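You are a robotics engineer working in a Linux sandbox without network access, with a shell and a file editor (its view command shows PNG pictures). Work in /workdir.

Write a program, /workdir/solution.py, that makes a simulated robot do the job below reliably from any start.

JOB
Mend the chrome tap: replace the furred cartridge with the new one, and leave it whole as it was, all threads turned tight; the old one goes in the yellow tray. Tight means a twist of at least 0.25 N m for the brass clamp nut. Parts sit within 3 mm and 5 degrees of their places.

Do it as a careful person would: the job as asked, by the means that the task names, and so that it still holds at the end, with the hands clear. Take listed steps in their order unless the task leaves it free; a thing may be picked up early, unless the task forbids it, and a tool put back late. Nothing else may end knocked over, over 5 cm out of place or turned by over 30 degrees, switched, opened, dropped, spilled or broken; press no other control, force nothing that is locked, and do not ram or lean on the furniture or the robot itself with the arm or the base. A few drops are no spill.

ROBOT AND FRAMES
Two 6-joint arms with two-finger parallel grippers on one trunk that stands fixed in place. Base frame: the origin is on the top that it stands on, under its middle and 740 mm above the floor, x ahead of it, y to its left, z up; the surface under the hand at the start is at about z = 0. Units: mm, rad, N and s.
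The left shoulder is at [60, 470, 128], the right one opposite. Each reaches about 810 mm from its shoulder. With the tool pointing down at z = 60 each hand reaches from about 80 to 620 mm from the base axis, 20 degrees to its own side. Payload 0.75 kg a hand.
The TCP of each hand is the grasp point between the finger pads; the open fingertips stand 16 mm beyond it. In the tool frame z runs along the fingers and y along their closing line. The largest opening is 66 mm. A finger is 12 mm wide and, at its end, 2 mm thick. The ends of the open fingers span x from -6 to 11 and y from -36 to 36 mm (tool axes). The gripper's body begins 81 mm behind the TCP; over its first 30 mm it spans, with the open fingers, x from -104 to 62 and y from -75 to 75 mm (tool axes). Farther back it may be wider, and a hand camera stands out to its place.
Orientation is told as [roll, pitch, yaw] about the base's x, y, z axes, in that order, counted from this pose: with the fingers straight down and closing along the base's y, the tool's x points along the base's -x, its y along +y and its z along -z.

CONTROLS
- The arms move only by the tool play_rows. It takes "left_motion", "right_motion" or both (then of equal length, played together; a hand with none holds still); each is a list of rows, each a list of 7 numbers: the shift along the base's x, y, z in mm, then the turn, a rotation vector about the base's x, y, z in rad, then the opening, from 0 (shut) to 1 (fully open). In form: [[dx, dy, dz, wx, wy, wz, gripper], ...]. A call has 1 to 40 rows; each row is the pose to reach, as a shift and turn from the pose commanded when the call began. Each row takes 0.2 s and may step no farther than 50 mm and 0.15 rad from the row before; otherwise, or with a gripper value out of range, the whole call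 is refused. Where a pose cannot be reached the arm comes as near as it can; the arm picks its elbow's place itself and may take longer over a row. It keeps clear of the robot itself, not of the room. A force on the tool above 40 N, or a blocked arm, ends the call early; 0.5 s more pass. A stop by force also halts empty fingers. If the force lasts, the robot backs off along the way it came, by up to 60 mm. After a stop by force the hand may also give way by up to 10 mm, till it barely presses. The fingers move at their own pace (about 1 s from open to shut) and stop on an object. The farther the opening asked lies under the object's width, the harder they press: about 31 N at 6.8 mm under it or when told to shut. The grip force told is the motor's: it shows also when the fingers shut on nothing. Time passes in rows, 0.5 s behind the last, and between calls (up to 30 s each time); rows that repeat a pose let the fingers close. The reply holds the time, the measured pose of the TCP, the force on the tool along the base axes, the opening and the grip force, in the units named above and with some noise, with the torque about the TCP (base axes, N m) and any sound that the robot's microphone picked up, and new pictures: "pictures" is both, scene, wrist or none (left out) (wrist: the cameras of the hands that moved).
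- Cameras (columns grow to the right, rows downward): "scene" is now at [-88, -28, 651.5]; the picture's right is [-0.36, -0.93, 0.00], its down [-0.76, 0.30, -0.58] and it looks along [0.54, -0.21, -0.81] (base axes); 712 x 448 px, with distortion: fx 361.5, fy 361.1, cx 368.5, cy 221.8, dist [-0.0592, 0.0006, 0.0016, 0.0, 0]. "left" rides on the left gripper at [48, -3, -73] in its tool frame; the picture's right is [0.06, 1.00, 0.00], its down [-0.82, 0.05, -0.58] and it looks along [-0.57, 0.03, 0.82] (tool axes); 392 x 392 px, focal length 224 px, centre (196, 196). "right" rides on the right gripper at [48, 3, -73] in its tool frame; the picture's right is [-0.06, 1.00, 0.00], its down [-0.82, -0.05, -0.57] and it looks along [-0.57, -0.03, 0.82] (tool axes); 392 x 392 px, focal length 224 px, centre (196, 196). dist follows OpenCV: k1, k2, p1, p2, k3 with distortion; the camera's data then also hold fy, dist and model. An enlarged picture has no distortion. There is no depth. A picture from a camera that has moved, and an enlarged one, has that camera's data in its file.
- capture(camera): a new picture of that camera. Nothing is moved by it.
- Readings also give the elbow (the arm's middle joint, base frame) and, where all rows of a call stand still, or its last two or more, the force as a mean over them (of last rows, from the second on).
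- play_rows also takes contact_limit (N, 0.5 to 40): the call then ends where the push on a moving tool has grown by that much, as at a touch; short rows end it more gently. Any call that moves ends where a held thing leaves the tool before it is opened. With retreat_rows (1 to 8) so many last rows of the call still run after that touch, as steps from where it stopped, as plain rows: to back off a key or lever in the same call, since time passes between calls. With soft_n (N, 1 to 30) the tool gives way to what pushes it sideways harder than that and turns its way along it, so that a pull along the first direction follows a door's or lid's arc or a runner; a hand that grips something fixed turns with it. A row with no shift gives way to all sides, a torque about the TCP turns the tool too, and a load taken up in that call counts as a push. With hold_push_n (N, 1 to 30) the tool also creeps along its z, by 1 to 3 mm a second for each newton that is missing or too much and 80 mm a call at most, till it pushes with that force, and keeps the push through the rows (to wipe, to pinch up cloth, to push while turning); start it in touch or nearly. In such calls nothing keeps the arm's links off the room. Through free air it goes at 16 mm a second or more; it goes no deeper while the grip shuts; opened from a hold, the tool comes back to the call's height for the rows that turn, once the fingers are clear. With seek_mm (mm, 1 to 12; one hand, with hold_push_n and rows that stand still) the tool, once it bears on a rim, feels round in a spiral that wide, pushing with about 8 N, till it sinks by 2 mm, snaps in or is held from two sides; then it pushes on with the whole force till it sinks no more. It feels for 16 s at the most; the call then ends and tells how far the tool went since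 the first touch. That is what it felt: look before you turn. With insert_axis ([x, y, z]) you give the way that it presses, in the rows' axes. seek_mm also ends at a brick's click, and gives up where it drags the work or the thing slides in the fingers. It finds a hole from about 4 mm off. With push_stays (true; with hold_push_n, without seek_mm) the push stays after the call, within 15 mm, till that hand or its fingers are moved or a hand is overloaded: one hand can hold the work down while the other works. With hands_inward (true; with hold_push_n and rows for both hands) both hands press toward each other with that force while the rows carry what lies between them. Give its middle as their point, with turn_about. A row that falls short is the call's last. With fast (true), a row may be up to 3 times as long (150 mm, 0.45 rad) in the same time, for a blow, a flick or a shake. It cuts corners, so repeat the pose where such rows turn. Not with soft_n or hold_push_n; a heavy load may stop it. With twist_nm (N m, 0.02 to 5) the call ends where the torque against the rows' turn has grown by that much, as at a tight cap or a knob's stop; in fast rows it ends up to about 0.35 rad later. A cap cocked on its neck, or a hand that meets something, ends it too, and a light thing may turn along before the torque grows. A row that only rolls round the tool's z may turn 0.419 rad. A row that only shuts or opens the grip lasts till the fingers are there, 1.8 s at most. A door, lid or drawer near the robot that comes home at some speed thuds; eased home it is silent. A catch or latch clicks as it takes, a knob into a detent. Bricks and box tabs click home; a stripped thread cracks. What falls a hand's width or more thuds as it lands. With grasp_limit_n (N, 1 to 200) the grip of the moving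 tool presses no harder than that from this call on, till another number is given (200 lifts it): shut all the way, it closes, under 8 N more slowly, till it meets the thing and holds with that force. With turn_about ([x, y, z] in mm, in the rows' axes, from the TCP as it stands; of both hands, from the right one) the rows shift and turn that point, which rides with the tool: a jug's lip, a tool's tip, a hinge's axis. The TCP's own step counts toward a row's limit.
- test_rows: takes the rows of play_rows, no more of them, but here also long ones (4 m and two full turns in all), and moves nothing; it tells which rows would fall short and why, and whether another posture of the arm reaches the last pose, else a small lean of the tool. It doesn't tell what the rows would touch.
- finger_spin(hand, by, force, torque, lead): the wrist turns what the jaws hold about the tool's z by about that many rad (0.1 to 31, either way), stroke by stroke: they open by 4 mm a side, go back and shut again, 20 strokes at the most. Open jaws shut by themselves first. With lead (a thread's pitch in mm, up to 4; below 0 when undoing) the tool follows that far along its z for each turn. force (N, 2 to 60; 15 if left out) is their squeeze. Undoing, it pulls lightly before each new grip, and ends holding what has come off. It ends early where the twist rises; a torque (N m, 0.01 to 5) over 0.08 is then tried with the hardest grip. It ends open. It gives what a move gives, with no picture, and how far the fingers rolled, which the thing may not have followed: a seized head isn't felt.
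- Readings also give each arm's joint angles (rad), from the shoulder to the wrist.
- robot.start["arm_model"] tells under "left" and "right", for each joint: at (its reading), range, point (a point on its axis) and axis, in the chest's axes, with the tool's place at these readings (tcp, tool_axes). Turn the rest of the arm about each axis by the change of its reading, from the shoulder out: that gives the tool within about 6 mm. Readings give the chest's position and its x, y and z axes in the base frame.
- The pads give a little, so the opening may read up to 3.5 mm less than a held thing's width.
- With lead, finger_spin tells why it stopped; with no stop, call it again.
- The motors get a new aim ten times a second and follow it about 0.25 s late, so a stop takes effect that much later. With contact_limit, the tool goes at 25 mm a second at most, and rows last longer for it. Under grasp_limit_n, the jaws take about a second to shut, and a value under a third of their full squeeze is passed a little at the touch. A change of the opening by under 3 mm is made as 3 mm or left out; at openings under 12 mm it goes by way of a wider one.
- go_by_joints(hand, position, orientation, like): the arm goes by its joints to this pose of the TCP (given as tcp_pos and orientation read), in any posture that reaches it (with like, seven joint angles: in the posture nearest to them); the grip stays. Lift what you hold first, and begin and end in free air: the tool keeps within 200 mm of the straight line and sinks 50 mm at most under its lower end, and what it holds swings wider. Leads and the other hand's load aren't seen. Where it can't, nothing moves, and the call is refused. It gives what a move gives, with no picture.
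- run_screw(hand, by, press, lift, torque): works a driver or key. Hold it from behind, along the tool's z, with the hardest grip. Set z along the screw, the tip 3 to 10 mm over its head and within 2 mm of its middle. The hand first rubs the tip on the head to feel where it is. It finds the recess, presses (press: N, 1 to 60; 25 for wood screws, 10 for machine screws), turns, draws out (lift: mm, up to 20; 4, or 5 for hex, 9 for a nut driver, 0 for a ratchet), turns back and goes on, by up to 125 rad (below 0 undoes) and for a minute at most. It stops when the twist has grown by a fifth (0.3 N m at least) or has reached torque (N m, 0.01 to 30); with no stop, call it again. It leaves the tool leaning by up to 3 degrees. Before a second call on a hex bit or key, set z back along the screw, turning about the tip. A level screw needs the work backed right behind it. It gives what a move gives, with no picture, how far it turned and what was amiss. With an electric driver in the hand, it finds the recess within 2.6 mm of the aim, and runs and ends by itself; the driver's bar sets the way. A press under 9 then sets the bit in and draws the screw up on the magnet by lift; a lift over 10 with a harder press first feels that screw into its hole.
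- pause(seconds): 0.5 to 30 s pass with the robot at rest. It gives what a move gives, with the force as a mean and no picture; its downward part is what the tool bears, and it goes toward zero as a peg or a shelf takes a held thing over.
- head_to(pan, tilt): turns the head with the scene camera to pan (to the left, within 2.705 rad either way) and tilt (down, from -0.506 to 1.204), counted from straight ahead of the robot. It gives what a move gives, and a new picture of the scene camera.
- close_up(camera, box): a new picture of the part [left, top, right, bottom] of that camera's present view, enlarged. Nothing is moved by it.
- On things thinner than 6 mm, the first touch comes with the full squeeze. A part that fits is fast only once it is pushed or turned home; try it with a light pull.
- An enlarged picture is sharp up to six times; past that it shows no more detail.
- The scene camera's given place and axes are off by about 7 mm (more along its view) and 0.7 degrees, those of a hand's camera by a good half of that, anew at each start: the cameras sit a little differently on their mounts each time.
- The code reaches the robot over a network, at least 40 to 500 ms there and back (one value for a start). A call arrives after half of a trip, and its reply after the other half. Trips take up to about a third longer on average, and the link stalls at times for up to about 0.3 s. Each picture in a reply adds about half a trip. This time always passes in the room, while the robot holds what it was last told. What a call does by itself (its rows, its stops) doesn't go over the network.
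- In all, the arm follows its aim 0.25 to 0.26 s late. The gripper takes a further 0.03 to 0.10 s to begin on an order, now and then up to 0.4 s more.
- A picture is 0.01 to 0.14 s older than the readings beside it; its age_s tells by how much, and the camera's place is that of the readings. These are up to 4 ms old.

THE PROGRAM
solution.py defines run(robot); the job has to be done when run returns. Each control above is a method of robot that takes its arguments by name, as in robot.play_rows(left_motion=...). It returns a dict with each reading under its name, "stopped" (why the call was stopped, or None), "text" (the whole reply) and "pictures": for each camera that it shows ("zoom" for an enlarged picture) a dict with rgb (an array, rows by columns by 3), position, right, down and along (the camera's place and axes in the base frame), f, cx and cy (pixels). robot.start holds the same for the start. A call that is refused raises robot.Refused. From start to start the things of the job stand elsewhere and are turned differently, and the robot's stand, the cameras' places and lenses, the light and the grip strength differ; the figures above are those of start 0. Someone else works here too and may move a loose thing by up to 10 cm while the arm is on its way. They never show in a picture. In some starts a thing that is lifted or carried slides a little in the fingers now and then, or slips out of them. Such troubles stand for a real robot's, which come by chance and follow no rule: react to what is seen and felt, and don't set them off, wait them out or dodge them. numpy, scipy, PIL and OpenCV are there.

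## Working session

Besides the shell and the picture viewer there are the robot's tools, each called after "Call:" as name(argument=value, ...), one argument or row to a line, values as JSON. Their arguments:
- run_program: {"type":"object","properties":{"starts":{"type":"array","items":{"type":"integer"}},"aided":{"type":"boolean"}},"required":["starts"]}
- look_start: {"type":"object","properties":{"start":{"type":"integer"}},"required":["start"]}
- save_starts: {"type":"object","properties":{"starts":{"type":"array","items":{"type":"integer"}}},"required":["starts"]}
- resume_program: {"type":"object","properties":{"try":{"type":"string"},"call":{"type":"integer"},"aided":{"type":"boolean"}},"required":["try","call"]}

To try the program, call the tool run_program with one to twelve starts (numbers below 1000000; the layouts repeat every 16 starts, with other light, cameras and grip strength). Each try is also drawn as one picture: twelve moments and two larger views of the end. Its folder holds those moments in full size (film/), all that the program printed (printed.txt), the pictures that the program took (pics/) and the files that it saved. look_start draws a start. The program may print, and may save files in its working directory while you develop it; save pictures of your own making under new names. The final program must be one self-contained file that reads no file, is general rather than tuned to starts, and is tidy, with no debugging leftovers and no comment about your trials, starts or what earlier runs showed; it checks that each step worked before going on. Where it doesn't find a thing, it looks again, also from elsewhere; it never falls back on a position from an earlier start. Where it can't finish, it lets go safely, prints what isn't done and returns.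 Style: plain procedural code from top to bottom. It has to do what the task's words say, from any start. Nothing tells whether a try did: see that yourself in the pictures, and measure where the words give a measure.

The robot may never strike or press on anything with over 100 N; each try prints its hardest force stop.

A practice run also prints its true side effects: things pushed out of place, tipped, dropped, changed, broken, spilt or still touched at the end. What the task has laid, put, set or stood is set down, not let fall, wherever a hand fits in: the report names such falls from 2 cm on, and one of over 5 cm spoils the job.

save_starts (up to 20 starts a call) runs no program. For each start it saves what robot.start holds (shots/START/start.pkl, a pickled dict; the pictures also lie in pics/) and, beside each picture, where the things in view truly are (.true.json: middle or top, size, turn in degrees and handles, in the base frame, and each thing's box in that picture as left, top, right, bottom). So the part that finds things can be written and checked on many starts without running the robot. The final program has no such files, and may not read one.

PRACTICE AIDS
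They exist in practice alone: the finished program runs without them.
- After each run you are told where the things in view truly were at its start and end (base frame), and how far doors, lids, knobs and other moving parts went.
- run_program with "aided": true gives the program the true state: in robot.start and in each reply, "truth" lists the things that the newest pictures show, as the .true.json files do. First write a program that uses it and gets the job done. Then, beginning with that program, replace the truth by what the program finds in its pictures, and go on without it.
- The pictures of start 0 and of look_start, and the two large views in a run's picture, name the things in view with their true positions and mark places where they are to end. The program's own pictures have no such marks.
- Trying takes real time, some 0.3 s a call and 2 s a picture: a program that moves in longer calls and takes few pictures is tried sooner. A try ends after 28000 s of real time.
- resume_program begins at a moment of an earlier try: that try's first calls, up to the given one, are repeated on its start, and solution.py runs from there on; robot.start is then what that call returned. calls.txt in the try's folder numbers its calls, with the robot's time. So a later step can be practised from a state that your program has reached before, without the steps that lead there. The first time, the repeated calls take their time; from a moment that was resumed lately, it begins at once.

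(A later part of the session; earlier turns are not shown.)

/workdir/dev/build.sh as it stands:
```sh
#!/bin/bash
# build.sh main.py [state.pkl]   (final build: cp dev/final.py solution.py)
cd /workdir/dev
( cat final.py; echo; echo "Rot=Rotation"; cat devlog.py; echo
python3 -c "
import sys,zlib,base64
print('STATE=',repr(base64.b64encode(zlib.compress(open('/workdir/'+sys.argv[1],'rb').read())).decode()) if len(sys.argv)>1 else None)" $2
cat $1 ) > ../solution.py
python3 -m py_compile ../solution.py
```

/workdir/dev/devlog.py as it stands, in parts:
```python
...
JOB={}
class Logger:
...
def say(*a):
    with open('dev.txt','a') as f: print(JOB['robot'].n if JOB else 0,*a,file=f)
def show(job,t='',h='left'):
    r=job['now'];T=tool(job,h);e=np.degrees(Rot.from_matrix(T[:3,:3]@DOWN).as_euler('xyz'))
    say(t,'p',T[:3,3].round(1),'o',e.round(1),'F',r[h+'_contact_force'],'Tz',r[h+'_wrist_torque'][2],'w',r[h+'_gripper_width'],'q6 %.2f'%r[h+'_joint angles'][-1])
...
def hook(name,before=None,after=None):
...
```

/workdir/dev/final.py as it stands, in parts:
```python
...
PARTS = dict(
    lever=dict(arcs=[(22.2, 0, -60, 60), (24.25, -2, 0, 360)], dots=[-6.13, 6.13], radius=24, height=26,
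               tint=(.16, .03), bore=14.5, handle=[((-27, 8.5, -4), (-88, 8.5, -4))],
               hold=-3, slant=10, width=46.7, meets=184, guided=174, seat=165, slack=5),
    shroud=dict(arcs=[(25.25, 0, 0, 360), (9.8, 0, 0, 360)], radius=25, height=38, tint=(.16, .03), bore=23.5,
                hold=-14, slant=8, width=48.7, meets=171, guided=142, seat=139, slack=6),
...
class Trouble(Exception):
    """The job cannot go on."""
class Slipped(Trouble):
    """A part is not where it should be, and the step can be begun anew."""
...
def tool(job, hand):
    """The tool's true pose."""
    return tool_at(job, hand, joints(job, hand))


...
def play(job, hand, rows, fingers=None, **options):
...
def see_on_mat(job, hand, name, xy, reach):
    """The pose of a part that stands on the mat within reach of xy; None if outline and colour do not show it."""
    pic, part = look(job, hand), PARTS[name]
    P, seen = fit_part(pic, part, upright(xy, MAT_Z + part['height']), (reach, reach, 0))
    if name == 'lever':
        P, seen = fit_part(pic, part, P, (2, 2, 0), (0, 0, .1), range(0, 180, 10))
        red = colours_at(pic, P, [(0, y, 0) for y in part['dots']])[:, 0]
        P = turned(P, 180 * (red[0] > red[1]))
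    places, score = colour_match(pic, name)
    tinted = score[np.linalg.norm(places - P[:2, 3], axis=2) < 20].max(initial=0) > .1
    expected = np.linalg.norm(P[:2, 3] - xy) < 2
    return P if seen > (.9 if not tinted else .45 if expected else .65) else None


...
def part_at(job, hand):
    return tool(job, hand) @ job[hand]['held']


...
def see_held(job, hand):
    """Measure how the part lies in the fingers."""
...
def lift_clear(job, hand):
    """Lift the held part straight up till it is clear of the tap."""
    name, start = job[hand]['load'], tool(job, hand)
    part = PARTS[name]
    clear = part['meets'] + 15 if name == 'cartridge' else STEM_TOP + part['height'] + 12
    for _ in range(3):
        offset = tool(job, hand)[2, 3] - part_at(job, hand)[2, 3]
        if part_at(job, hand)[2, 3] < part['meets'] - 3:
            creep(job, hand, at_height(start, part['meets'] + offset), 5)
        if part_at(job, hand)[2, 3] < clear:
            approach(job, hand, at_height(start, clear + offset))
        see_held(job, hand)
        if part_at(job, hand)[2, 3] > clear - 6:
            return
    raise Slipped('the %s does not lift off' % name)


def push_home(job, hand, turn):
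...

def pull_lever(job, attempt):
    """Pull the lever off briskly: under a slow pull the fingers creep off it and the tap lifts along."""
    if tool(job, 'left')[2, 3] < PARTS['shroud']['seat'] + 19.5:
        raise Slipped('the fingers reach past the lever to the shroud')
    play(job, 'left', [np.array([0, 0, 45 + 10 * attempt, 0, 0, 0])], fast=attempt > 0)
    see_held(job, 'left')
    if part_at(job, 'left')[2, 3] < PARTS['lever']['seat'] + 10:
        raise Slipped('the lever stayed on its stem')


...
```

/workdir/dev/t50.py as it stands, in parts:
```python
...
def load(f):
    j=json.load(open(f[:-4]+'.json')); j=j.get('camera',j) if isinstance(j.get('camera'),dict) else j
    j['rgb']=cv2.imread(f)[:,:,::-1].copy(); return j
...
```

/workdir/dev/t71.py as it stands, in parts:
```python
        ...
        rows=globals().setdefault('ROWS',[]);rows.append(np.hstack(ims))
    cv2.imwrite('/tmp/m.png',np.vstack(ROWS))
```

```bash
cd /workdir/dev; python3 - <<'E'
import json,glob,numpy as np
def rows(d):
    return [json.loads(l) for l in open(d+'/log.jsonl')]
for r in rows('../runs/067_start215')[98:119]:
    x=r['r']
    if 'left_contact_force' in x: print(r['n'],r['call'],len(r['kw'].get('left_motion',[])),np.round(r['kw'].get('left_motion',[[0]*7])[-1][:3],1),np.round(np.array(r['x']['left'])[:3,3],1),x['left_contact_force'],x['left_gripper_width'])
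import re
out=[]
for d in sorted(glob.glob('../runs/0[456]*')):
    try: t=open(d+'/dev.txt').read()
    except: continue
    m=re.search(r'(\d+) grip shroud p.*?\n(.*?)== set_down',t,re.S)
    if not m or int(m.group(1))>400: continue
    a=int(m.group(1));R=rows(d);n=[r['n'] for r in R if a<r['n']<a+25 and 'pop' in r['r'].get('text','')]
    if not n: continue
    f=min(r['r']['left_contact_force'][2] for r in R if a<r['n']<=n[0] and 'left_contact_force' in r['r'])
    out.append((f,n[0]-a,d[-8:]))
print(len(out),sorted(out)[:20]);print(np.percentile([o[0] for o in out],[10,25,50,75,90]))
E
```

```text
98 play_rows 1 [ 0.9 -1.1 -2.4] [  3.4  -1.4 127. ] [-2.8, 4.1, 1.6] 65.7
99 play_rows 1 [0. 0. 0.] [  3.2  -1.7 126.9] [2.0, -2.7, 6.5] 48.6
100 play_rows 1 [-0.  0.  5.] [  3.1  -1.6 127. ] [-4.6, 6.2, -4.9] 48.6
101 play_rows 1 [ 0.1 -0.   5. ] [  3.1  -1.6 127. ] [-7.6, 9.6, -12.2] 48.6
102 play_rows 2 [ 0.1 -0.1 13.8] [  2.   -1.7 128. ] [-10.2, 15.7, -23.0] 48.6
103 play_rows 2 [ 1.4  0.1 12.9] [  2.9  -1.7 127.8] [14.1, -18.1, -10.2] 48.6
104 play_rows 2 [ 0.   0.6 12.7] [  2.8  -1.5 127.9] [13.6, -18.3, -18.1] 48.6
105 play_rows 2 [ 0.1  0.4 12.6] [  2.8  -1.7 127.6] [-3.3, 6.1, -3.0] 48.6
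106 play_rows 2 [ 0.3  0.3 18.4] [  2.9  -1.7 127.7] [11.9, -15.1, -2.7] 48.6
107 play_rows 2 [ 0.1  0.6 12.9] [  2.8  -1.7 127.8] [21.6, -28.7, -5.7] 48.6
108 play_rows 2 [ 0.1  0.3 13.6] [  2.   -1.3 128.2] [9.9, -13.1, -24.6] 48.6
109 pause 0 [0 0 0] [  1.8  -1.2 128.2] [12.5, -17.2, -23.6] 48.6
111 play_rows 1 [-0.1  0.2  5. ] [  3.2  -1.9 127.9] [12.7, -17.4, -23.9] 48.6
112 play_rows 1 [-0.   0.2  5. ] [  2.9  -1.9 128.1] [18.0, -24.2, -23.1] 48.6
113 play_rows 2 [ 0.3  0.3 13.7] [  3.3  -2.  127.5] [13.3, -17.4, -0.7] 48.6
114 play_rows 2 [-0.2  0.5 14. ] [  2.8  -1.8 127.9] [5.6, -8.6, -19.3] 48.6
115 play_rows 2 [ 0.4  0.2 13.9] [  0.5  -1.3 129.8] [0.1, -1.7, -26.6] 48.6
116 play_rows 2 [ 2.9 -0.5 13.6] [  4.7  -2.3 168.7] [1.5, -4.3, -4.2] 48.6
117 play_rows 2 [-2.2  1.2 -4. ] [  4.2  -1.7 180.8] [-9.9, 12.0, -6.0] 48.6
118 play_rows 2 [-1.  -0.2  7.5] [  3.7  -0.6 188.4] [-10.4, 13.5, -7.4] 48.6
77 [(-26.9, 6, 'start191'), (-26.6, 5, 'start150'), (-26.6, 17, 'start215'), (-25.5, 5, 'start130'), (-22.9, 4, 'start138'), (-22.1, 4, 'start204'), (-21.8, 4, 'start184'), (-20.8, 3, 'start166'), (-20.5, 4, 'start136'), (-20.3, 4, 'start194'), (-20.2, 4, 'start193'), (-19.9, 3, 'start201'), (-19.2, 4, 'start163'), (-18.9, 3, 'start195'), (-18.5, 4, 'start128'), (-16.0, 3, 'start167'), (-15.7, 3, 'start156'), (-15.4, 3, 'start145'), (-15.4, 3, 'start198'), (-15.4, 4, 'start196')]
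[-20.62 -15.4  -12.3   -8.5   -5.52]
```

```bash
cd /workdir/dev; python3 - <<'E'
s=open('final.py').read()
def rep(a,b):
    global s
    assert s.count(a)==1,(s.count(a),a)
    s=s.replace(a,b)
rep('''def pull_lever(job, attempt):
    """Pull the lever off briskly: under a slow pull the fingers creep off it and the tap lifts along."""
    if tool(job, 'left')[2, 3] < PARTS['shroud']['seat'] + 19.5:
        raise Slipped('the fingers reach past the lever to the shroud')
    play(job, 'left', [np.array([0, 0, 45 + 10 * attempt, 0, 0, 0])], fast=attempt > 0)
    see_held(job, 'left')
    if part_at(job, 'left')[2, 3] < PARTS['lever']['seat'] + 10:
        raise Slipped('the lever stayed on its stem')
''','''def pull_off(job, name, attempt):
    """Pull a tight fit apart briskly: under a slow pull the fingers creep off it and the tap lifts along."""
    if name == 'lever' and tool(job, 'left')[2, 3] < PARTS['shroud']['seat'] + 19.5:
        raise Slipped('the fingers reach past the lever to the shroud')
    play(job, 'left', [np.array([0, 0, 45 + 10 * attempt, 0, 0, 0])], fast=attempt > 0)
    see_held(job, 'left')
    if part_at(job, 'left')[2, 3] < PARTS[name]['seat'] + 10:
        raise Slipped('the %s stayed on the tap' % name)
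''')
rep('''    if name == 'lever':
        pull_lever(job, attempt)
''','''    if name == 'lever' or (name == 'shroud' and attempt):
        pull_off(job, name, attempt)
''')
rep('''        if part_at(job, hand)[2, 3] > clear - 6:
            return
''','''        if part_at(job, hand)[2, 3] > clear - 6:
            return
        if part_at(job, hand)[2, 3] < part['seat'] + 3:
            break
''')
open('final.py','w').write(s)
E
python3 lint.py; cat > m4.py <<'E'
_run=run
_take=take_off
def take_off(job,name,P,attempt):
    _take(job,name,P,attempt+(name=='shroud'))
    show(job,'off '+name)
def run(robot):
    L=Logger(robot);JOB['robot']=L
    def stop(job,name,*a):
        if name=='nut': raise Trouble('end of the test')
    hook('strip',before=stop)
    hook('pull_off',after=lambda r,job,*a:show(job,'pulled'))
    hook('get_ready',before=lambda job:setattr(L,'job',job))
    try: _run(L)
    except Exception as e:
        say(traceback.format_exc()[-600:]);print('CRASHED',L.n,repr(e))
E
./build.sh m4.py
```

```text
unused []
1734 lines, longest [(120, 74), (120, 245), (120, 385), (120, 737), (120, 936), (120, 1455)]
```

Call:
run_program(
  starts=[215,191,204,214],
  aided=true,
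)

```text
start 215: the program ran to its end; ended at 162 s after 123 calls; force stops 0; side effects: none; picture: runs/068_start215/film.png
truly, at the start (base frame, mm): new cartridge middle [358.0, -104.0, 49.0], turned -118.0 degrees; chrome shroud middle [390.0, 40.0, 120.0], turned -90.0 degrees; chrome tap lever middle [357.0, 40.0, 152.0], turned -90.0 degrees; yellow tray top [250.0, -175.0, 13.0], turned -90.0 degrees; mixer tap body middle [344.0, 40.0, 62.0], turned -90.0 degrees; plumbing job board middle [350.0, 40.0, 14.0], turned -90.0 degrees; yellow tray middle [250.0, -175.0, 24.0], turned -90.0 degrees; tap leaflet middle [620.0, 40.0, 133.0], turned -90.0 degrees
truly, at the end (base frame, mm): new cartridge middle [358.0, -104.0, 49.0], turned -118.0 degrees; brass clamp nut middle [390.0, 41.0, 119.0], turned -90.0 degrees; chrome shroud middle [388.0, 275.0, 28.0], turned -89.0 degrees; chrome tap lever middle [263.0, 274.0, 22.0], turned -88.0 degrees; furred cartridge middle [390.0, 41.0, 118.0], turned -90.0 degrees; yellow tray top [250.0, -175.0, 13.0], turned -90.0 degrees; yellow tray middle [250.0, -175.0, 24.0], turned -90.0 degrees; mixer tap body middle [344.0, 40.0, 62.0], turned -90.0 degrees; plumbing job board middle [350.0, 40.0, 14.0], turned -90.0 degrees; tap leaflet middle [620.0, 40.0, 133.0], turned -90.0 degrees
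Stopped: end of the test. Not done: take the nut off; take the ring off; lay the old cartridge in the tray; put the new cartridge in; put the ring back; put the nut back; put the shroud back; put the lever back.

start 191: the program ran to its end; ended at 164 s after 126 calls; force stops 0; side effects: none; picture: runs/068_start191/film.png
truly, at the start (base frame, mm): new cartridge middle [367.0, -124.0, 49.0], turned -20.0 degrees; chrome shroud middle [390.0, 40.0, 120.0], turned -90.0 degrees; chrome tap lever middle [357.0, 40.0, 152.0], turned -90.0 degrees; yellow tray top [250.0, -175.0, 13.0], turned -90.0 degrees; yellow tray middle [250.0, -175.0, 24.0], turned -90.0 degrees; mixer tap body middle [344.0, 40.0, 62.0], turned -90.0 degrees; plumbing job board middle [350.0, 40.0, 14.0], turned -90.0 degrees; tap leaflet middle [623.0, 23.0, 133.0], turned -90.0 degrees
truly, at the end (base frame, mm): new cartridge middle [367.0, -124.0, 49.0], turned -20.0 degrees; brass clamp nut middle [389.0, 41.0, 119.0], turned -90.0 degrees; chrome shroud middle [390.0, 275.0, 28.0], turned -90.0 degrees; chrome tap lever middle [262.0, 271.0, 22.0], turned -89.0 degrees; furred cartridge middle [389.0, 41.0, 118.0], turned -90.0 degrees; yellow tray top [250.0, -175.0, 13.0], turned -90.0 degrees; yellow tray middle [250.0, -175.0, 24.0], turned -90.0 degrees; mixer tap body middle [343.0, 41.0, 62.0], turned -90.0 degrees; plumbing job board middle [350.0, 40.0, 14.0], turned -90.0 degrees
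Stopped: end of the test. Not done: take the nut off; take the ring off; lay the old cartridge in the tray; put the new cartridge in; put the ring back; put the nut back; put the shroud back; put the lever back.

start 204: the program ran to its end; ended at 203 s after 122 calls; force stops 0; side effects: none; picture: runs/068_start204/film.png
truly, at the start (base frame, mm): new cartridge middle [358.0, -132.0, 49.0], turned -4.0 degrees; chrome shroud middle [290.0, 40.0, 120.0], turned -90.0 degrees; chrome tap lever middle [257.0, 40.0, 152.0], turned -90.0 degrees; yellow tray top [150.0, -175.0, 13.0], turned -90.0 degrees; mixer tap body middle [244.0, 40.0, 62.0], turned -90.0 degrees; plumbing job board middle [250.0, 40.0, 14.0], turned -90.0 degrees; tap leaflet middle [524.0, 37.0, 133.0], turned -91.0 degrees; yellow tray middle [150.0, -175.0, 24.0], turned -90.0 degrees
truly, at the end (base frame, mm): new cartridge middle [358.0, -132.0, 49.0], turned -4.0 degrees; brass clamp nut middle [289.0, 41.0, 119.0], turned -90.0 degrees; chrome shroud middle [289.0, 277.0, 28.0], turned -90.0 degrees; chrome tap lever middle [158.0, 275.0, 22.0], turned -88.0 degrees; furred cartridge middle [289.0, 42.0, 118.0], turned -90.0 degrees; yellow tray top [150.0, -175.0, 13.0], turned -90.0 degrees; yellow tray middle [150.0, -175.0, 24.0], turned -90.0 degrees; mixer tap body middle [243.0, 41.0, 62.0], turned -90.0 degrees; plumbing job board middle [250.0, 40.0, 14.0], turned -90.0 degrees; tap leaflet middle [524.0, 37.0, 133.0], turned -91.0 degrees
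Stopped: end of the test. Not done: take the nut off; take the ring off; lay the old cartridge in the tray; put the new cartridge in; put the ring back; put the nut back; put the shroud back; put the lever back.

start 214: the program ran to its end; ended at 189 s after 126 calls; force stops 0; side effects: none; picture: runs/068_start214/film.png
truly, at the start (base frame, mm): new cartridge middle [453.0, -109.0, 49.0], turned -140.0 degrees; chrome shroud middle [390.0, 40.0, 120.0], turned -90.0 degrees; chrome tap lever middle [357.0, 40.0, 152.0], turned -90.0 degrees; yellow tray top [250.0, -175.0, 13.0], turned -90.0 degrees; yellow tray middle [250.0, -175.0, 24.0], turned -90.0 degrees; mixer tap body middle [344.0, 40.0, 62.0], turned -90.0 degrees; plumbing job board middle [350.0, 40.0, 14.0], turned -90.0 degrees; tap leaflet middle [620.0, 40.0, 133.0], turned -90.0 degrees
truly, at the end (base frame, mm): new cartridge middle [453.0, -109.0, 49.0], turned -140.0 degrees; brass clamp nut middle [390.0, 41.0, 119.0], turned -90.0 degrees; chrome shroud middle [389.0, 275.0, 28.0], turned -90.0 degrees; chrome tap lever middle [262.0, 274.0, 22.0], turned -88.0 degrees; furred cartridge middle [390.0, 41.0, 118.0], turned -90.0 degrees; yellow tray top [250.0, -175.0, 13.0], turned -90.0 degrees; yellow tray middle [250.0, -175.0, 24.0], turned -90.0 degrees; mixer tap body middle [344.0, 40.0, 62.0], turned -90.0 degrees; plumbing job board middle [350.0, 40.0, 14.0], turned -90.0 degrees; tap leaflet middle [620.0, 40.0, 133.0], turned -90.0 degrees
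Stopped: end of the test. Not done: take the nut off; take the ring off; lay the old cartridge in the tray; put the new cartridge in; put the ring back; put the nut back; put the shroud back; put the lever back.
```

```bash
cd /workdir; for d in runs/068*; do echo $d; awk '/grip shroud/{p=1} /set_down shroud/{p=0} p' $d/dev.txt | cut -c1-150; done; cp dev/final.py dev/old/final_v61.py; cp dev/final.py solution.py
```

```text
runs/068_start191
102 grip shroud p [  2.5  -2.4 120.5] o [ -0.   -7.9 -34.8] F [12.4, -15.9, 1.4] Tz -0.06 w 48.6 q6 0.39
103 !! heard: pop
105   fit shroud (10, 2, 10) [ -0.1  -1.2 199.7] lean [-1.  1.] yaw -34 seen 0.96 | T  [390, 40, 179] y-89 t1
105   held [  1.3   0.2 -19. ] yaw -34.5
105 pulled p [  3.   -3.6 181.1] o [ -0.1  -8.1 -34.5] F [-4.6, 5.7, -6.1] Tz -0.01 w 48.6 q6 0.39
108   fit shroud (10, 2, 10) [ -0.4  -1.  210.9] lean [-1.3  1.4] yaw -35 seen 0.99 | T  [390, 40, 190] y-89 t2
108   held [  1.3   0.2 -18.9] yaw -34.5
108 off shroud p [  2.8  -3.5 192.4] o [ -0.2  -8.5 -34.5] F [-7.0, 9.4, -5.5] Tz 0.05 w 48.6 q6 0.39
runs/068_start204
98 grip shroud p [  3.3  -2.  124.5] o [  0.1  -8.  -34.9] F [-1.3, 1.9, 5.6] Tz 0.02 w 48.7 q6 0.53
99 !! heard: pop
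101   fit shroud (10, 2, 10) [  1.3   1.  175.3] lean [ 0.5 -0.1] yaw -35 seen 0.90 | T  [289, 43, 156] y-90 t1
101   held [  1.4   0.6 -13.3] yaw -34.6
101 pulled p [  3.5  -0.9 162.2] o [  1.   -6.6 -34.7] F [0.5, -1.5, -4.6] Tz -0.01 w 48.7 q6 0.52
106   fit shroud (10, 2, 10) [  1.8   0.5 208.6] lean [0.3 0.3] yaw -35 seen 0.90 | T  [290, 42, 190] y-90 t1
106   held [  1.4   0.6 -13.3] yaw -34.7
106 off shroud p [  3.9  -1.5 195.6] o [  0.8  -6.8 -34.8] F [-1.8, 4.0, -4.8] Tz -0.01 w 48.7 q6 0.51
runs/068_start214
103 grip shroud p [  4.3  -2.7 124.2] o [  0.1  -7.9 -34.7] F [-4.9, 6.9, -0.3] Tz 0.03 w 48.6 q6 0.33
104 !! heard: pop
106   fit shroud (10, 2, 10) [ -0.2   0.2 189.5] lean [0.  0.1] yaw -35 seen 0.88 | T  [389, 41, 170] y-90 t0
106   held [  2.2   0.1 -16. ] yaw -34.8
106 pulled p [  3.2  -2.3 174. ] o [  0.1  -7.5 -34.8] F [-7.4, 9.0, -4.7] Tz 0.04 w 48.6 q6 0.32
110   fit shroud (10, 2, 10) [  0.2  -0.2 208. ] lean [-0.1  0.2] yaw -35 seen 0.91 | T  [390, 41, 188] y-90 t0
110   held [  2.2   0.1 -15.9] yaw -34.7
110 off shroud p [  3.7  -2.6 192.5] o [  0.2  -7.5 -34.7] F [-0.4, 1.9, 1.0] Tz -0.05 w 48.6 q6 0.32
runs/068_start215
100 grip shroud p [  4.2  -2.9 124.3] o [  0.1  -7.9 -35. ] F [-7.2, 9.6, 0.4] Tz 0.01 w 48.6 q6 0.35
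101 !! heard: pop
103   fit shroud (10, 2, 10) [  2.2  -2.2 179.1] lean [-0.5  0.1] yaw -35 seen 0.93 | T  [392, 39, 160] y-89 t1
103   held [  3.2   0.1 -12.5] yaw -34.8
103 pulled p [  6.   -4.9 167.1] o [  0.3  -6.9 -34.8] F [-1.4, 0.7, -4.7] Tz -0.02 w 48.6 q6 0.34
107   fit shroud (10, 2, 10) [  2.4  -1.3 205.1] lean [-1.2  0.4] yaw -34 seen 0.95 | T  [392, 39, 186] y-89 t1
107   held [  3.2   0.2 -12.4] yaw -34.5
107 off shroud p [  6.2  -4.  193.2] o [  0.4  -7.3 -34.5] F [-10.5, 12.9, -7.0] Tz 0.01 w 48.6 q6 0.34
```

Call:
run_program(
  starts=[1036,1037,1038,1039,1040,1041,1042,1043,1044,1045,1046,1047],
)

```text
start 1036: the program ran to its end; ended at 692 s after 604 calls; force stops 0; side effects: none; picture: runs/069_start1036/film.png
truly, at the start (base frame, mm): new cartridge middle [358.0, -132.0, 49.0], turned -4.0 degrees; chrome shroud middle [290.0, 40.0, 120.0], turned -90.0 degrees; chrome tap lever middle [257.0, 40.0, 152.0], turned -90.0 degrees; yellow tray top [150.0, -175.0, 13.0], turned -90.0 degrees; mixer tap body middle [244.0, 40.0, 62.0], turned -90.0 degrees; plumbing job board middle [250.0, 40.0, 14.0], turned -90.0 degrees; yellow tray middle [150.0, -175.0, 24.0], turned -90.0 degrees; tap leaflet middle [524.0, 37.0, 133.0], turned -91.0 degrees
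truly, at the end (base frame, mm): new cartridge middle [289.0, 41.0, 118.0], turned 91.0 degrees; chrome shroud middle [289.0, 41.0, 120.0], turned -90.0 degrees; chrome tap lever middle [256.0, 41.0, 152.0], turned -90.0 degrees; furred cartridge middle [162.0, -177.0, 25.0], turned 21.0 degrees; yellow tray top [150.0, -175.0, 13.0], turned -90.0 degrees; yellow tray middle [150.0, -175.0, 24.0], turned -90.0 degrees; mixer tap body middle [243.0, 41.0, 62.0], turned -90.0 degrees; plumbing job board middle [250.0, 40.0, 14.0], turned -90.0 degrees
The tap has its new cartridge and is whole again; the old one is in the tray.

start 1037: the program ran to its end; ended at 684 s after 605 calls; force stops 0; side effects: none; picture: runs/069_start1037/film.png
truly, at the start (base frame, mm): new cartridge middle [477.0, -98.0, 49.0], turned -63.0 degrees; chrome shroud middle [390.0, 40.0, 120.0], turned -90.0 degrees; chrome tap lever middle [357.0, 40.0, 152.0], turned -90.0 degrees; yellow tray top [250.0, -175.0, 13.0], turned -90.0 degrees; mixer tap body middle [344.0, 40.0, 62.0], turned -90.0 degrees; plumbing job board middle [350.0, 40.0, 14.0], turned -90.0 degrees; yellow tray middle [250.0, -175.0, 24.0], turned -90.0 degrees; tap leaflet middle [621.0, 49.0, 133.0], turned -90.0 degrees
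truly, at the end (base frame, mm): chrome shroud middle [389.0, 41.0, 120.0], turned -89.0 degrees; chrome tap lever middle [356.0, 42.0, 152.0], turned -91.0 degrees; furred cartridge middle [253.0, -182.0, 26.0], turned 19.0 degrees; yellow tray top [250.0, -175.0, 13.0], turned -90.0 degrees; yellow tray middle [250.0, -175.0, 24.0], turned -90.0 degrees; mixer tap body middle [343.0, 41.0, 62.0], turned -90.0 degrees; plumbing job board middle [350.0, 40.0, 14.0], turned -90.0 degrees; tap leaflet middle [621.0, 49.0, 133.0], turned -90.0 degrees
The tap has its new cartridge and is whole again; the old one is in the tray.

start 1038: the program ran to its end; ended at 814 s after 588 calls; force stops 0; side effects: none; picture: runs/069_start1038/film.png
truly, at the start (base frame, mm): new cartridge middle [390.0, -106.0, 49.0], turned -72.0 degrees; chrome shroud middle [390.0, 40.0, 120.0], turned -90.0 degrees; chrome tap lever middle [357.0, 40.0, 152.0], turned -90.0 degrees; yellow tray top [250.0, -175.0, 13.0], turned -90.0 degrees; yellow tray middle [250.0, -175.0, 24.0], turned -90.0 degrees; mixer tap body middle [344.0, 40.0, 62.0], turned -90.0 degrees; plumbing job board middle [350.0, 40.0, 14.0], turned -90.0 degrees; tap leaflet middle [620.0, 40.0, 133.0], turned -90.0 degrees
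truly, at the end (base frame, mm): new cartridge middle [390.0, 41.0, 118.0], turned -92.0 degrees; chrome shroud middle [390.0, 41.0, 120.0], turned -90.0 degrees; chrome tap lever middle [357.0, 41.0, 152.0], turned -90.0 degrees; furred cartridge middle [256.0, -185.0, 26.0], turned 15.0 degrees; yellow tray top [250.0, -175.0, 13.0], turned -90.0 degrees; yellow tray middle [250.0, -175.0, 24.0], turned -90.0 degrees; mixer tap body middle [344.0, 41.0, 62.0], turned -90.0 degrees; plumbing job board middle [350.0, 40.0, 14.0], turned -90.0 degrees; tap leaflet middle [620.0, 40.0, 133.0], turned -90.0 degrees
The tap has its new cartridge and is whole again; the old one is in the tray.

start 1039: the program ran to its end; ended at 777 s after 605 calls; force stops 0; side effects: none; picture: runs/069_start1039/film.png
truly, at the start (base frame, mm): new cartridge middle [367.0, -124.0, 49.0], turned -20.0 degrees; chrome shroud middle [390.0, 40.0, 120.0], turned -90.0 degrees; chrome tap lever middle [357.0, 40.0, 152.0], turned -90.0 degrees; yellow tray top [250.0, -175.0, 13.0], turned -90.0 degrees; yellow tray middle [250.0, -175.0, 24.0], turned -90.0 degrees; mixer tap body middle [344.0, 40.0, 62.0], turned -90.0 degrees; plumbing job board middle [350.0, 40.0, 14.0], turned -90.0 degrees; tap leaflet middle [623.0, 23.0, 133.0], turned -90.0 degrees
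truly, at the end (base frame, mm): new cartridge middle [389.0, 42.0, 118.0], turned -89.0 degrees; chrome shroud middle [389.0, 41.0, 120.0], turned -89.0 degrees; chrome tap lever middle [356.0, 41.0, 152.0], turned -90.0 degrees; furred cartridge middle [256.0, -183.0, 26.0], turned 17.0 degrees; yellow tray top [250.0, -175.0, 13.0], turned -90.0 degrees; yellow tray middle [250.0, -175.0, 24.0], turned -90.0 degrees; mixer tap body middle [343.0, 41.0, 62.0], turned -90.0 degrees; plumbing job board middle [350.0, 40.0, 14.0], turned -90.0 degrees
The tap has its new cartridge and is whole again; the old one is in the tray.

start 1040: the program ran to its end; ended at 972 s after 674 calls; force stops 0; side effects: none; picture: runs/069_start1040/film.png
truly, at the start (base frame, mm): new cartridge middle [375.0, -184.0, 49.0], turned 120.0 degrees; chrome shroud middle [290.0, 40.0, 120.0], turned -90.0 degrees; chrome tap lever middle [257.0, 40.0, 152.0], turned -90.0 degrees; yellow tray top [150.0, -175.0, 13.0], turned -90.0 degrees; mixer tap body middle [244.0, 40.0, 62.0], turned -90.0 degrees; plumbing job board middle [250.0, 40.0, 14.0], turned -90.0 degrees; tap leaflet middle [520.0, 40.0, 133.0], turned -90.0 degrees; yellow tray middle [150.0, -175.0, 24.0], turned -90.0 degrees
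truly, at the end (base frame, mm): new cartridge middle [289.0, 41.0, 118.0], turned 89.0 degrees; chrome shroud middle [289.0, 41.0, 120.0], turned -92.0 degrees; chrome tap lever middle [256.0, 42.0, 152.0], turned -91.0 degrees; furred cartridge middle [169.0, -174.0, 26.0], turned 19.0 degrees; yellow tray top [150.0, -175.0, 13.0], turned -90.0 degrees; yellow tray middle [150.0, -175.0, 24.0], turned -90.0 degrees; mixer tap body middle [243.0, 41.0, 62.0], turned -90.0 degrees; plumbing job board middle [250.0, 40.0, 14.0], turned -90.0 degrees; tap leaflet middle [520.0, 40.0, 133.0], turned -90.0 degrees
Setback: the fingers missed the old cartridge.
Setback: the lever slipped out of the fingers.
The tap has its new cartridge and is whole again; the old one is in the tray.

start 1041: the program ran to its end; ended at 871 s after 614 calls; force stops 0; side effects: none; picture: runs/069_start1041/film.png
truly, at the start (base frame, mm): new cartridge middle [405.0, -91.0, 49.0], turned 173.0 degrees; chrome shroud middle [390.0, 40.0, 120.0], turned -90.0 degrees; chrome tap lever middle [357.0, 40.0, 152.0], turned -90.0 degrees; yellow tray top [250.0, -175.0, 13.0], turned -90.0 degrees; yellow tray middle [250.0, -175.0, 24.0], turned -90.0 degrees; green work shorts middle [111.0, 795.0, 33.0], its own corners (two of the hem, then the upper outer ends) [[59.0, 803.0, 1.0], [64.0, 686.0, 1.0], [172.0, 672.0, 3.0], [199.0, 821.0, 3.0]], the middle of its top edge [128.0, 716.0, 1.0], 18% lying open; mixer tap body middle [344.0, 40.0, 62.0], turned -90.0 degrees; plumbing job board middle [350.0, 40.0, 14.0], turned -90.0 degrees
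truly, at the end (base frame, mm): chrome shroud middle [389.0, 41.0, 120.0], turned -90.0 degrees; chrome tap lever middle [356.0, 41.0, 152.0], turned -89.0 degrees; furred cartridge middle [258.0, -183.0, 26.0], turned 20.0 degrees; yellow tray top [250.0, -175.0, 13.0], turned -90.0 degrees; yellow tray middle [250.0, -175.0, 24.0], turned -90.0 degrees; mixer tap body middle [343.0, 41.0, 62.0], turned -90.0 degrees; plumbing job board middle [350.0, 40.0, 14.0], turned -90.0 degrees; tap leaflet middle [624.0, 48.0, 133.0], turned -90.0 degrees
The tap has its new cartridge and is whole again; the old one is in the tray.

start 1042: the program ran to its end; ended at 751 s after 608 calls; force stops 0; side effects: none; picture: runs/069_start1042/film.png
truly, at the start (base frame, mm): new cartridge middle [485.0, -90.0, 49.0], turned -7.0 degrees; chrome shroud middle [390.0, 40.0, 120.0], turned -90.0 degrees; chrome tap lever middle [357.0, 40.0, 152.0], turned -90.0 degrees; yellow tray top [250.0, -175.0, 13.0], turned -90.0 degrees; mixer tap body middle [344.0, 40.0, 62.0], turned -90.0 degrees; plumbing job board middle [350.0, 40.0, 14.0], turned -90.0 degrees; yellow tray middle [250.0, -175.0, 24.0], turned -90.0 degrees; tap leaflet middle [620.0, 40.0, 133.0], turned -90.0 degrees
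truly, at the end (base frame, mm): chrome shroud middle [390.0, 41.0, 120.0], turned -89.0 degrees; chrome tap lever middle [357.0, 41.0, 152.0], turned -90.0 degrees; furred cartridge middle [255.0, -183.0, 26.0], turned 18.0 degrees; yellow tray top [250.0, -175.0, 13.0], turned -90.0 degrees; yellow tray middle [250.0, -175.0, 24.0], turned -90.0 degrees; mixer tap body middle [343.0, 41.0, 62.0], turned -90.0 degrees; plumbing job board middle [350.0, 40.0, 14.0], turned -90.0 degrees; tap leaflet middle [620.0, 40.0, 133.0], turned -90.0 degrees
The tap has its new cartridge and is whole again; the old one is in the tray.

start 1043: the program ran to its end; ended at 836 s after 686 calls; force stops 0; side effects: none; picture: runs/069_start1043/film.png
truly, at the start (base frame, mm): new cartridge middle [335.0, -122.0, 49.0], turned -19.0 degrees; chrome shroud middle [390.0, 40.0, 120.0], turned -90.0 degrees; chrome tap lever middle [357.0, 40.0, 152.0], turned -90.0 degrees; yellow tray top [250.0, -175.0, 13.0], turned -90.0 degrees; yellow tray middle [250.0, -175.0, 24.0], turned -90.0 degrees; mixer tap body middle [344.0, 40.0, 62.0], turned -90.0 degrees; plumbing job board middle [350.0, 40.0, 14.0], turned -90.0 degrees; tap leaflet middle [620.0, 40.0, 133.0], turned -90.0 degrees
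truly, at the end (base frame, mm): new cartridge middle [389.0, 42.0, 118.0], turned -91.0 degrees; chrome shroud middle [389.0, 41.0, 120.0], turned -90.0 degrees; chrome tap lever middle [356.0, 41.0, 152.0], turned -90.0 degrees; furred cartridge middle [255.0, -183.0, 26.0], turned 17.0 degrees; yellow tray top [250.0, -175.0, 13.0], turned -90.0 degrees; yellow tray middle [250.0, -175.0, 24.0], turned -90.0 degrees; mixer tap body middle [343.0, 41.0, 62.0], turned -90.0 degrees; plumbing job board middle [350.0, 40.0, 14.0], turned -90.0 degrees; tap leaflet middle [620.0, 40.0, 133.0], turned -90.0 degrees
Setback: the lever slipped out of the fingers.
The tap has its new cartridge and is whole again; the old one is in the tray.

start 1044: the program ran to its end; ended at 711 s after 620 calls; force stops 0; side effects: none; picture: runs/069_start1044/film.png
truly, at the start (base frame, mm): new cartridge middle [456.0, -102.0, 49.0], turned -109.0 degrees; chrome shroud middle [390.0, 40.0, 120.0], turned -90.0 degrees; chrome tap lever middle [357.0, 40.0, 152.0], turned -90.0 degrees; yellow tray top [250.0, -175.0, 13.0], turned -90.0 degrees; yellow tray middle [250.0, -175.0, 24.0], turned -90.0 degrees; mixer tap body middle [344.0, 40.0, 62.0], turned -90.0 degrees; plumbing job board middle [350.0, 40.0, 14.0], turned -90.0 degrees; tap leaflet middle [620.0, 40.0, 133.0], turned -90.0 degrees
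truly, at the end (base frame, mm): chrome shroud middle [389.0, 41.0, 120.0], turned -88.0 degrees; chrome tap lever middle [356.0, 42.0, 152.0], turned -91.0 degrees; furred cartridge middle [252.0, -182.0, 26.0], turned 20.0 degrees; yellow tray top [250.0, -175.0, 13.0], turned -90.0 degrees; yellow tray middle [250.0, -175.0, 24.0], turned -90.0 degrees; mixer tap body middle [343.0, 41.0, 62.0], turned -90.0 degrees; plumbing job board middle [350.0, 40.0, 14.0], turned -90.0 degrees
The tap has its new cartridge and is whole again; the old one is in the tray.

start 1045: the program ran to its end; ended at 684 s after 602 calls; force stops 0; side effects: none; picture: runs/069_start1045/film.png
truly, at the start (base frame, mm): new cartridge middle [370.0, -169.0, 49.0], turned -136.0 degrees; chrome shroud middle [290.0, -10.0, 120.0], turned -90.0 degrees; chrome tap lever middle [257.0, -10.0, 152.0], turned -90.0 degrees; yellow tray top [150.0, -225.0, 13.0], turned -90.0 degrees; mixer tap body middle [244.0, -10.0, 62.0], turned -90.0 degrees; plumbing job board middle [250.0, -10.0, 14.0], turned -90.0 degrees; tap leaflet middle [520.0, -10.0, 133.0], turned -90.0 degrees; yellow tray middle [150.0, -225.0, 24.0], turned -90.0 degrees
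truly, at the end (base frame, mm): new cartridge middle [290.0, -9.0, 118.0], turned -90.0 degrees; chrome shroud middle [290.0, -9.0, 120.0], turned -90.0 degrees; chrome tap lever middle [257.0, -8.0, 152.0], turned -91.0 degrees; furred cartridge middle [162.0, -231.0, 25.0], turned 20.0 degrees; yellow tray top [150.0, -225.0, 13.0], turned -90.0 degrees; yellow tray middle [150.0, -225.0, 24.0], turned -90.0 degrees; mixer tap body middle [243.0, -9.0, 62.0], turned -90.0 degrees; plumbing job board middle [250.0, -10.0, 14.0], turned -90.0 degrees; tap leaflet middle [520.0, -10.0, 133.0], turned -90.0 degrees
The tap has its new cartridge and is whole again; the old one is in the tray.

start 1046: the program ran to its end; ended at 795 s after 632 calls; force stops 0; side effects: none; picture: runs/069_start1046/film.png
truly, at the start (base frame, mm): new cartridge middle [453.0, -109.0, 49.0], turned -140.0 degrees; chrome shroud middle [390.0, 40.0, 120.0], turned -90.0 degrees; chrome tap lever middle [357.0, 40.0, 152.0], turned -90.0 degrees; yellow tray top [250.0, -175.0, 13.0], turned -90.0 degrees; yellow tray middle [250.0, -175.0, 24.0], turned -90.0 degrees; mixer tap body middle [344.0, 40.0, 62.0], turned -90.0 degrees; green work shorts middle [111.0, 795.0, 33.0], its own corners (two of the hem, then the upper outer ends) [[59.0, 803.0, 1.0], [64.0, 686.0, 1.0], [172.0, 672.0, 3.0], [199.0, 821.0, 3.0]], the middle of its top edge [127.0, 716.0, 1.0], 18% lying open; plumbing job board middle [350.0, 40.0, 14.0], turned -90.0 degrees; tap leaflet middle [620.0, 40.0, 133.0], turned -90.0 degrees
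truly, at the end (base frame, mm): chrome shroud middle [390.0, 41.0, 120.0], turned -88.0 degrees; chrome tap lever middle [357.0, 41.0, 152.0], turned -91.0 degrees; furred cartridge middle [253.0, -182.0, 26.0], turned 19.0 degrees; yellow tray top [250.0, -175.0, 13.0], turned -90.0 degrees; yellow tray middle [250.0, -175.0, 24.0], turned -90.0 degrees; mixer tap body middle [344.0, 41.0, 62.0], turned -90.0 degrees; plumbing job board middle [350.0, 40.0, 14.0], turned -90.0 degrees; tap leaflet middle [620.0, 40.0, 133.0], turned -90.0 degrees
The tap has its new cartridge and is whole again; the old one is in the tray.

start 1047: the program ran to its end; ended at 730 s after 627 calls; force stops 0; side effects: none; picture: runs/069_start1047/film.png
truly, at the start (base frame, mm): new cartridge middle [358.0, -104.0, 49.0], turned -118.0 degrees; chrome shroud middle [390.0, 40.0, 120.0], turned -90.0 degrees; chrome tap lever middle [357.0, 40.0, 152.0], turned -90.0 degrees; yellow tray top [250.0, -175.0, 13.0], turned -90.0 degrees; yellow tray middle [250.0, -175.0, 24.0], turned -90.0 degrees; mixer tap body middle [344.0, 40.0, 62.0], turned -90.0 degrees; plumbing job board middle [350.0, 40.0, 14.0], turned -90.0 degrees; tap leaflet middle [620.0, 40.0, 133.0], turned -90.0 degrees
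truly, at the end (base frame, mm): new cartridge middle [389.0, 41.0, 118.0], turned -91.0 degrees; chrome shroud middle [389.0, 41.0, 120.0], turned -89.0 degrees; chrome tap lever middle [356.0, 41.0, 152.0], turned -90.0 degrees; furred cartridge middle [246.0, -188.0, 25.0], turned -163.0 degrees; yellow tray top [250.0, -175.0, 13.0], turned -90.0 degrees; yellow tray middle [250.0, -175.0, 24.0], turned -90.0 degrees; mixer tap body middle [343.0, 41.0, 62.0], turned -90.0 degrees; plumbing job board middle [350.0, 40.0, 14.0], turned -90.0 degrees; tap leaflet middle [620.0, 40.0, 133.0], turned -90.0 degrees
The tap has its new cartridge and is whole again; the old one is in the tray.
```

```bash
cd /workdir; python3 - <<'E'
import glob,json,cv2,numpy as np
ims=[]
for s in range(1036,1048):
    best=[]
    fs=sorted(glob.glob('runs/069_start%d/pics/*_zoom.png'%s))
    row=[]
    for f in fs:
        j=json.load(open(f[:-4]+'.json'));im=cv2.imread(f)
        if im.shape[0]==im.shape[1] and j['f']>600: row.append(f)
    a=cv2.resize(cv2.imread(row[-1]),(200,200));b=cv2.resize(cv2.imread(fs[-1]),(200,200))
    cv2.putText(a,str(s),(2,16),0,.6,(255,0,255),2);ims.append(np.hstack([a,b]))
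cv2.imwrite('/tmp/m.png',np.vstack([np.hstack(ims[i:i+3]) for i in range(0,12,3)]))
E
```

```text
(no output)
```

View /tmp/m.png

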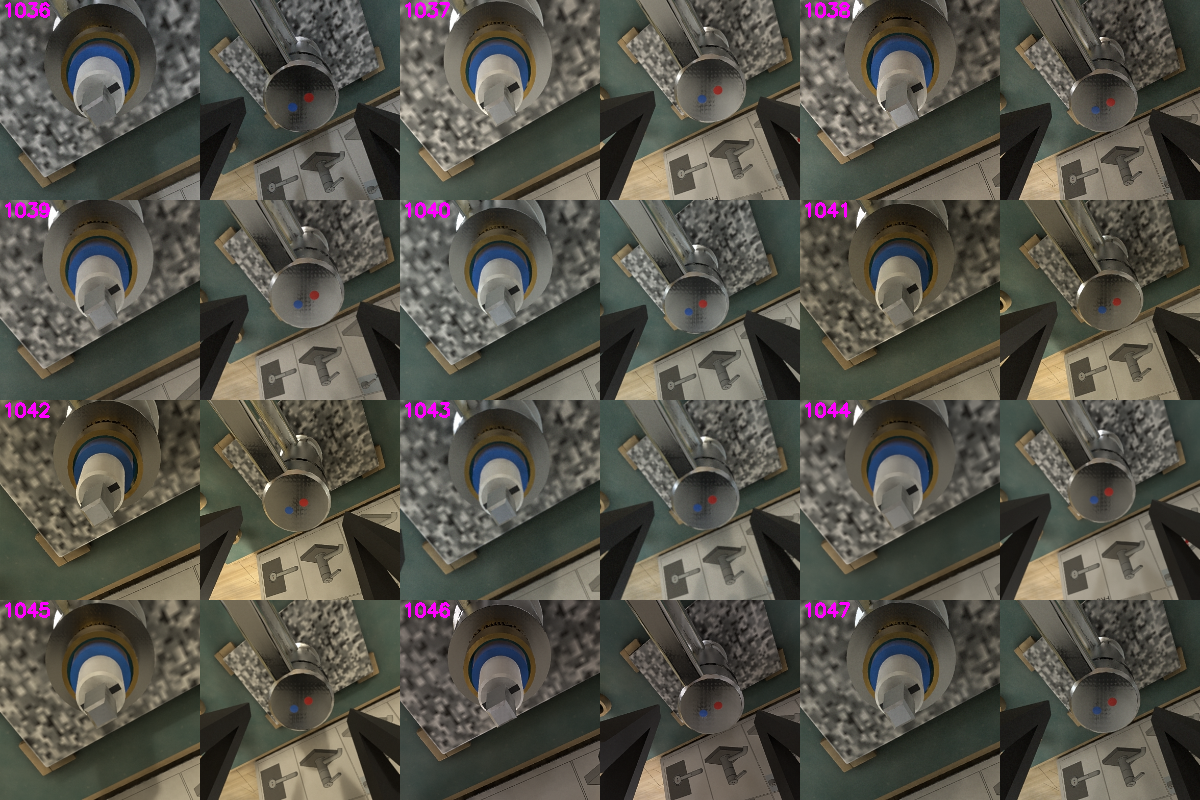

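View /workdir/runs/069_start1043/film.png

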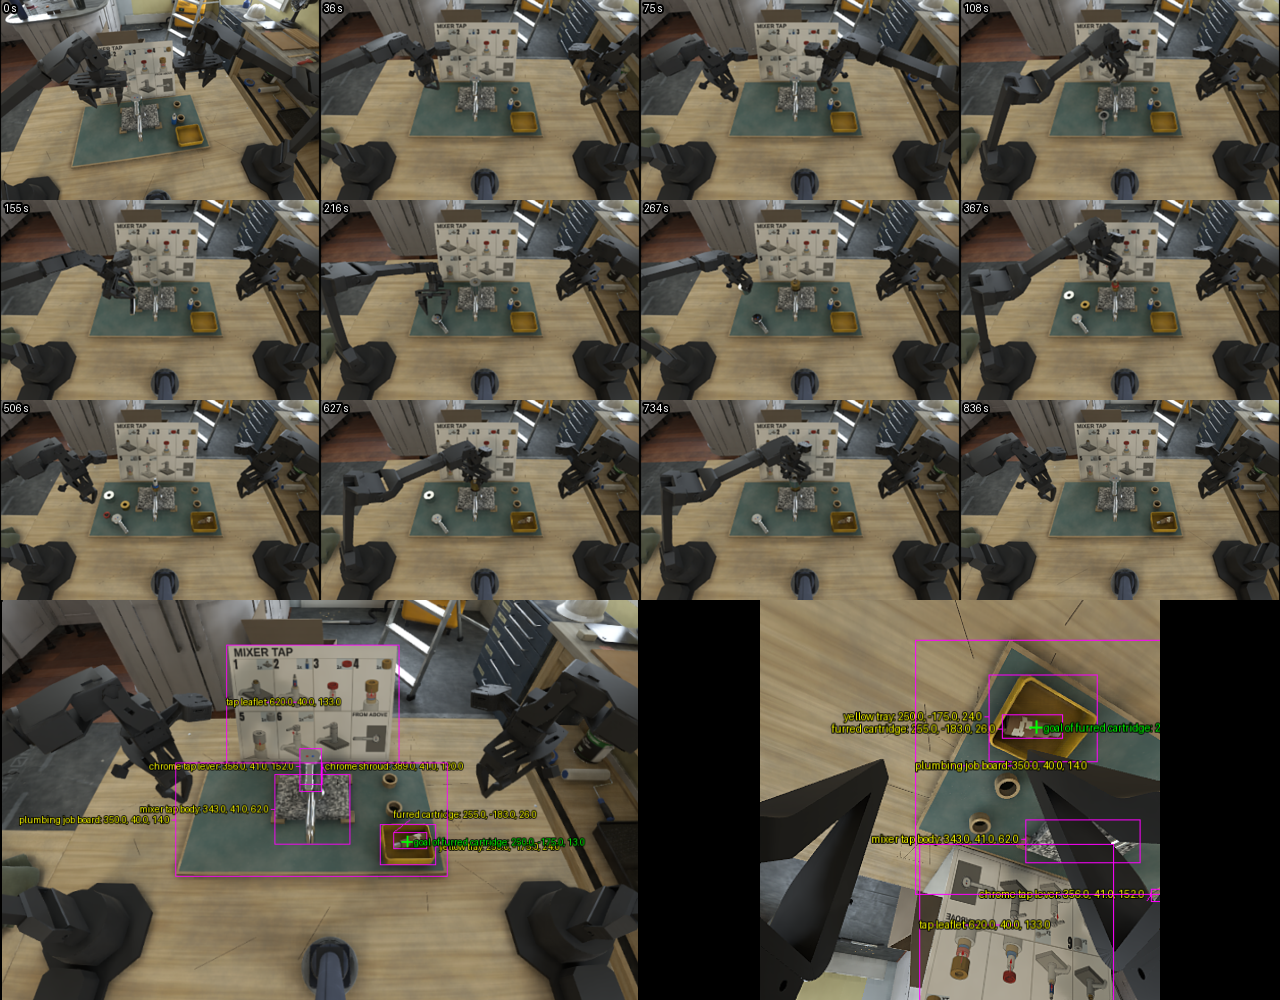

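```bash
cd /workdir; cmp solution.py dev/final.py && cmp solution.py runs/069_start1047/solution.py && echo "solution.py is the file that was tried"; grep -nE "open\(|pickle|json|truth|imwrite|imread|start [0-9]|trial|debug|TODO|earlier" solution.py; grep -n "print(" solution.py | cut -c1-120; (cd dev; python3 lint.py)
```

```text
solution.py is the file that was tried
1338:            print('Setback: %s.' % setback)
1434:            print('Setback: %s.' % setback)
1507:            print('Setback: %s.' % setback)
1559:            print('Setback: %s.' % setback)
1678:            print('Setback: %s.' % setback)
1726:        print('The tap has its new cartridge and is whole again; the old one is in the tray.')
1728:        print('Stopped: %s. Not done: %s.' % (mishap, '; '.join(words for words, _, _ in steps)))
1733:            print('The %s hand is not clear: %s.' % (hand, mishap))
unused []
1734 lines, longest [(120, 74), (120, 245), (120, 385), (120, 737), (120, 936), (120, 1455)]
```

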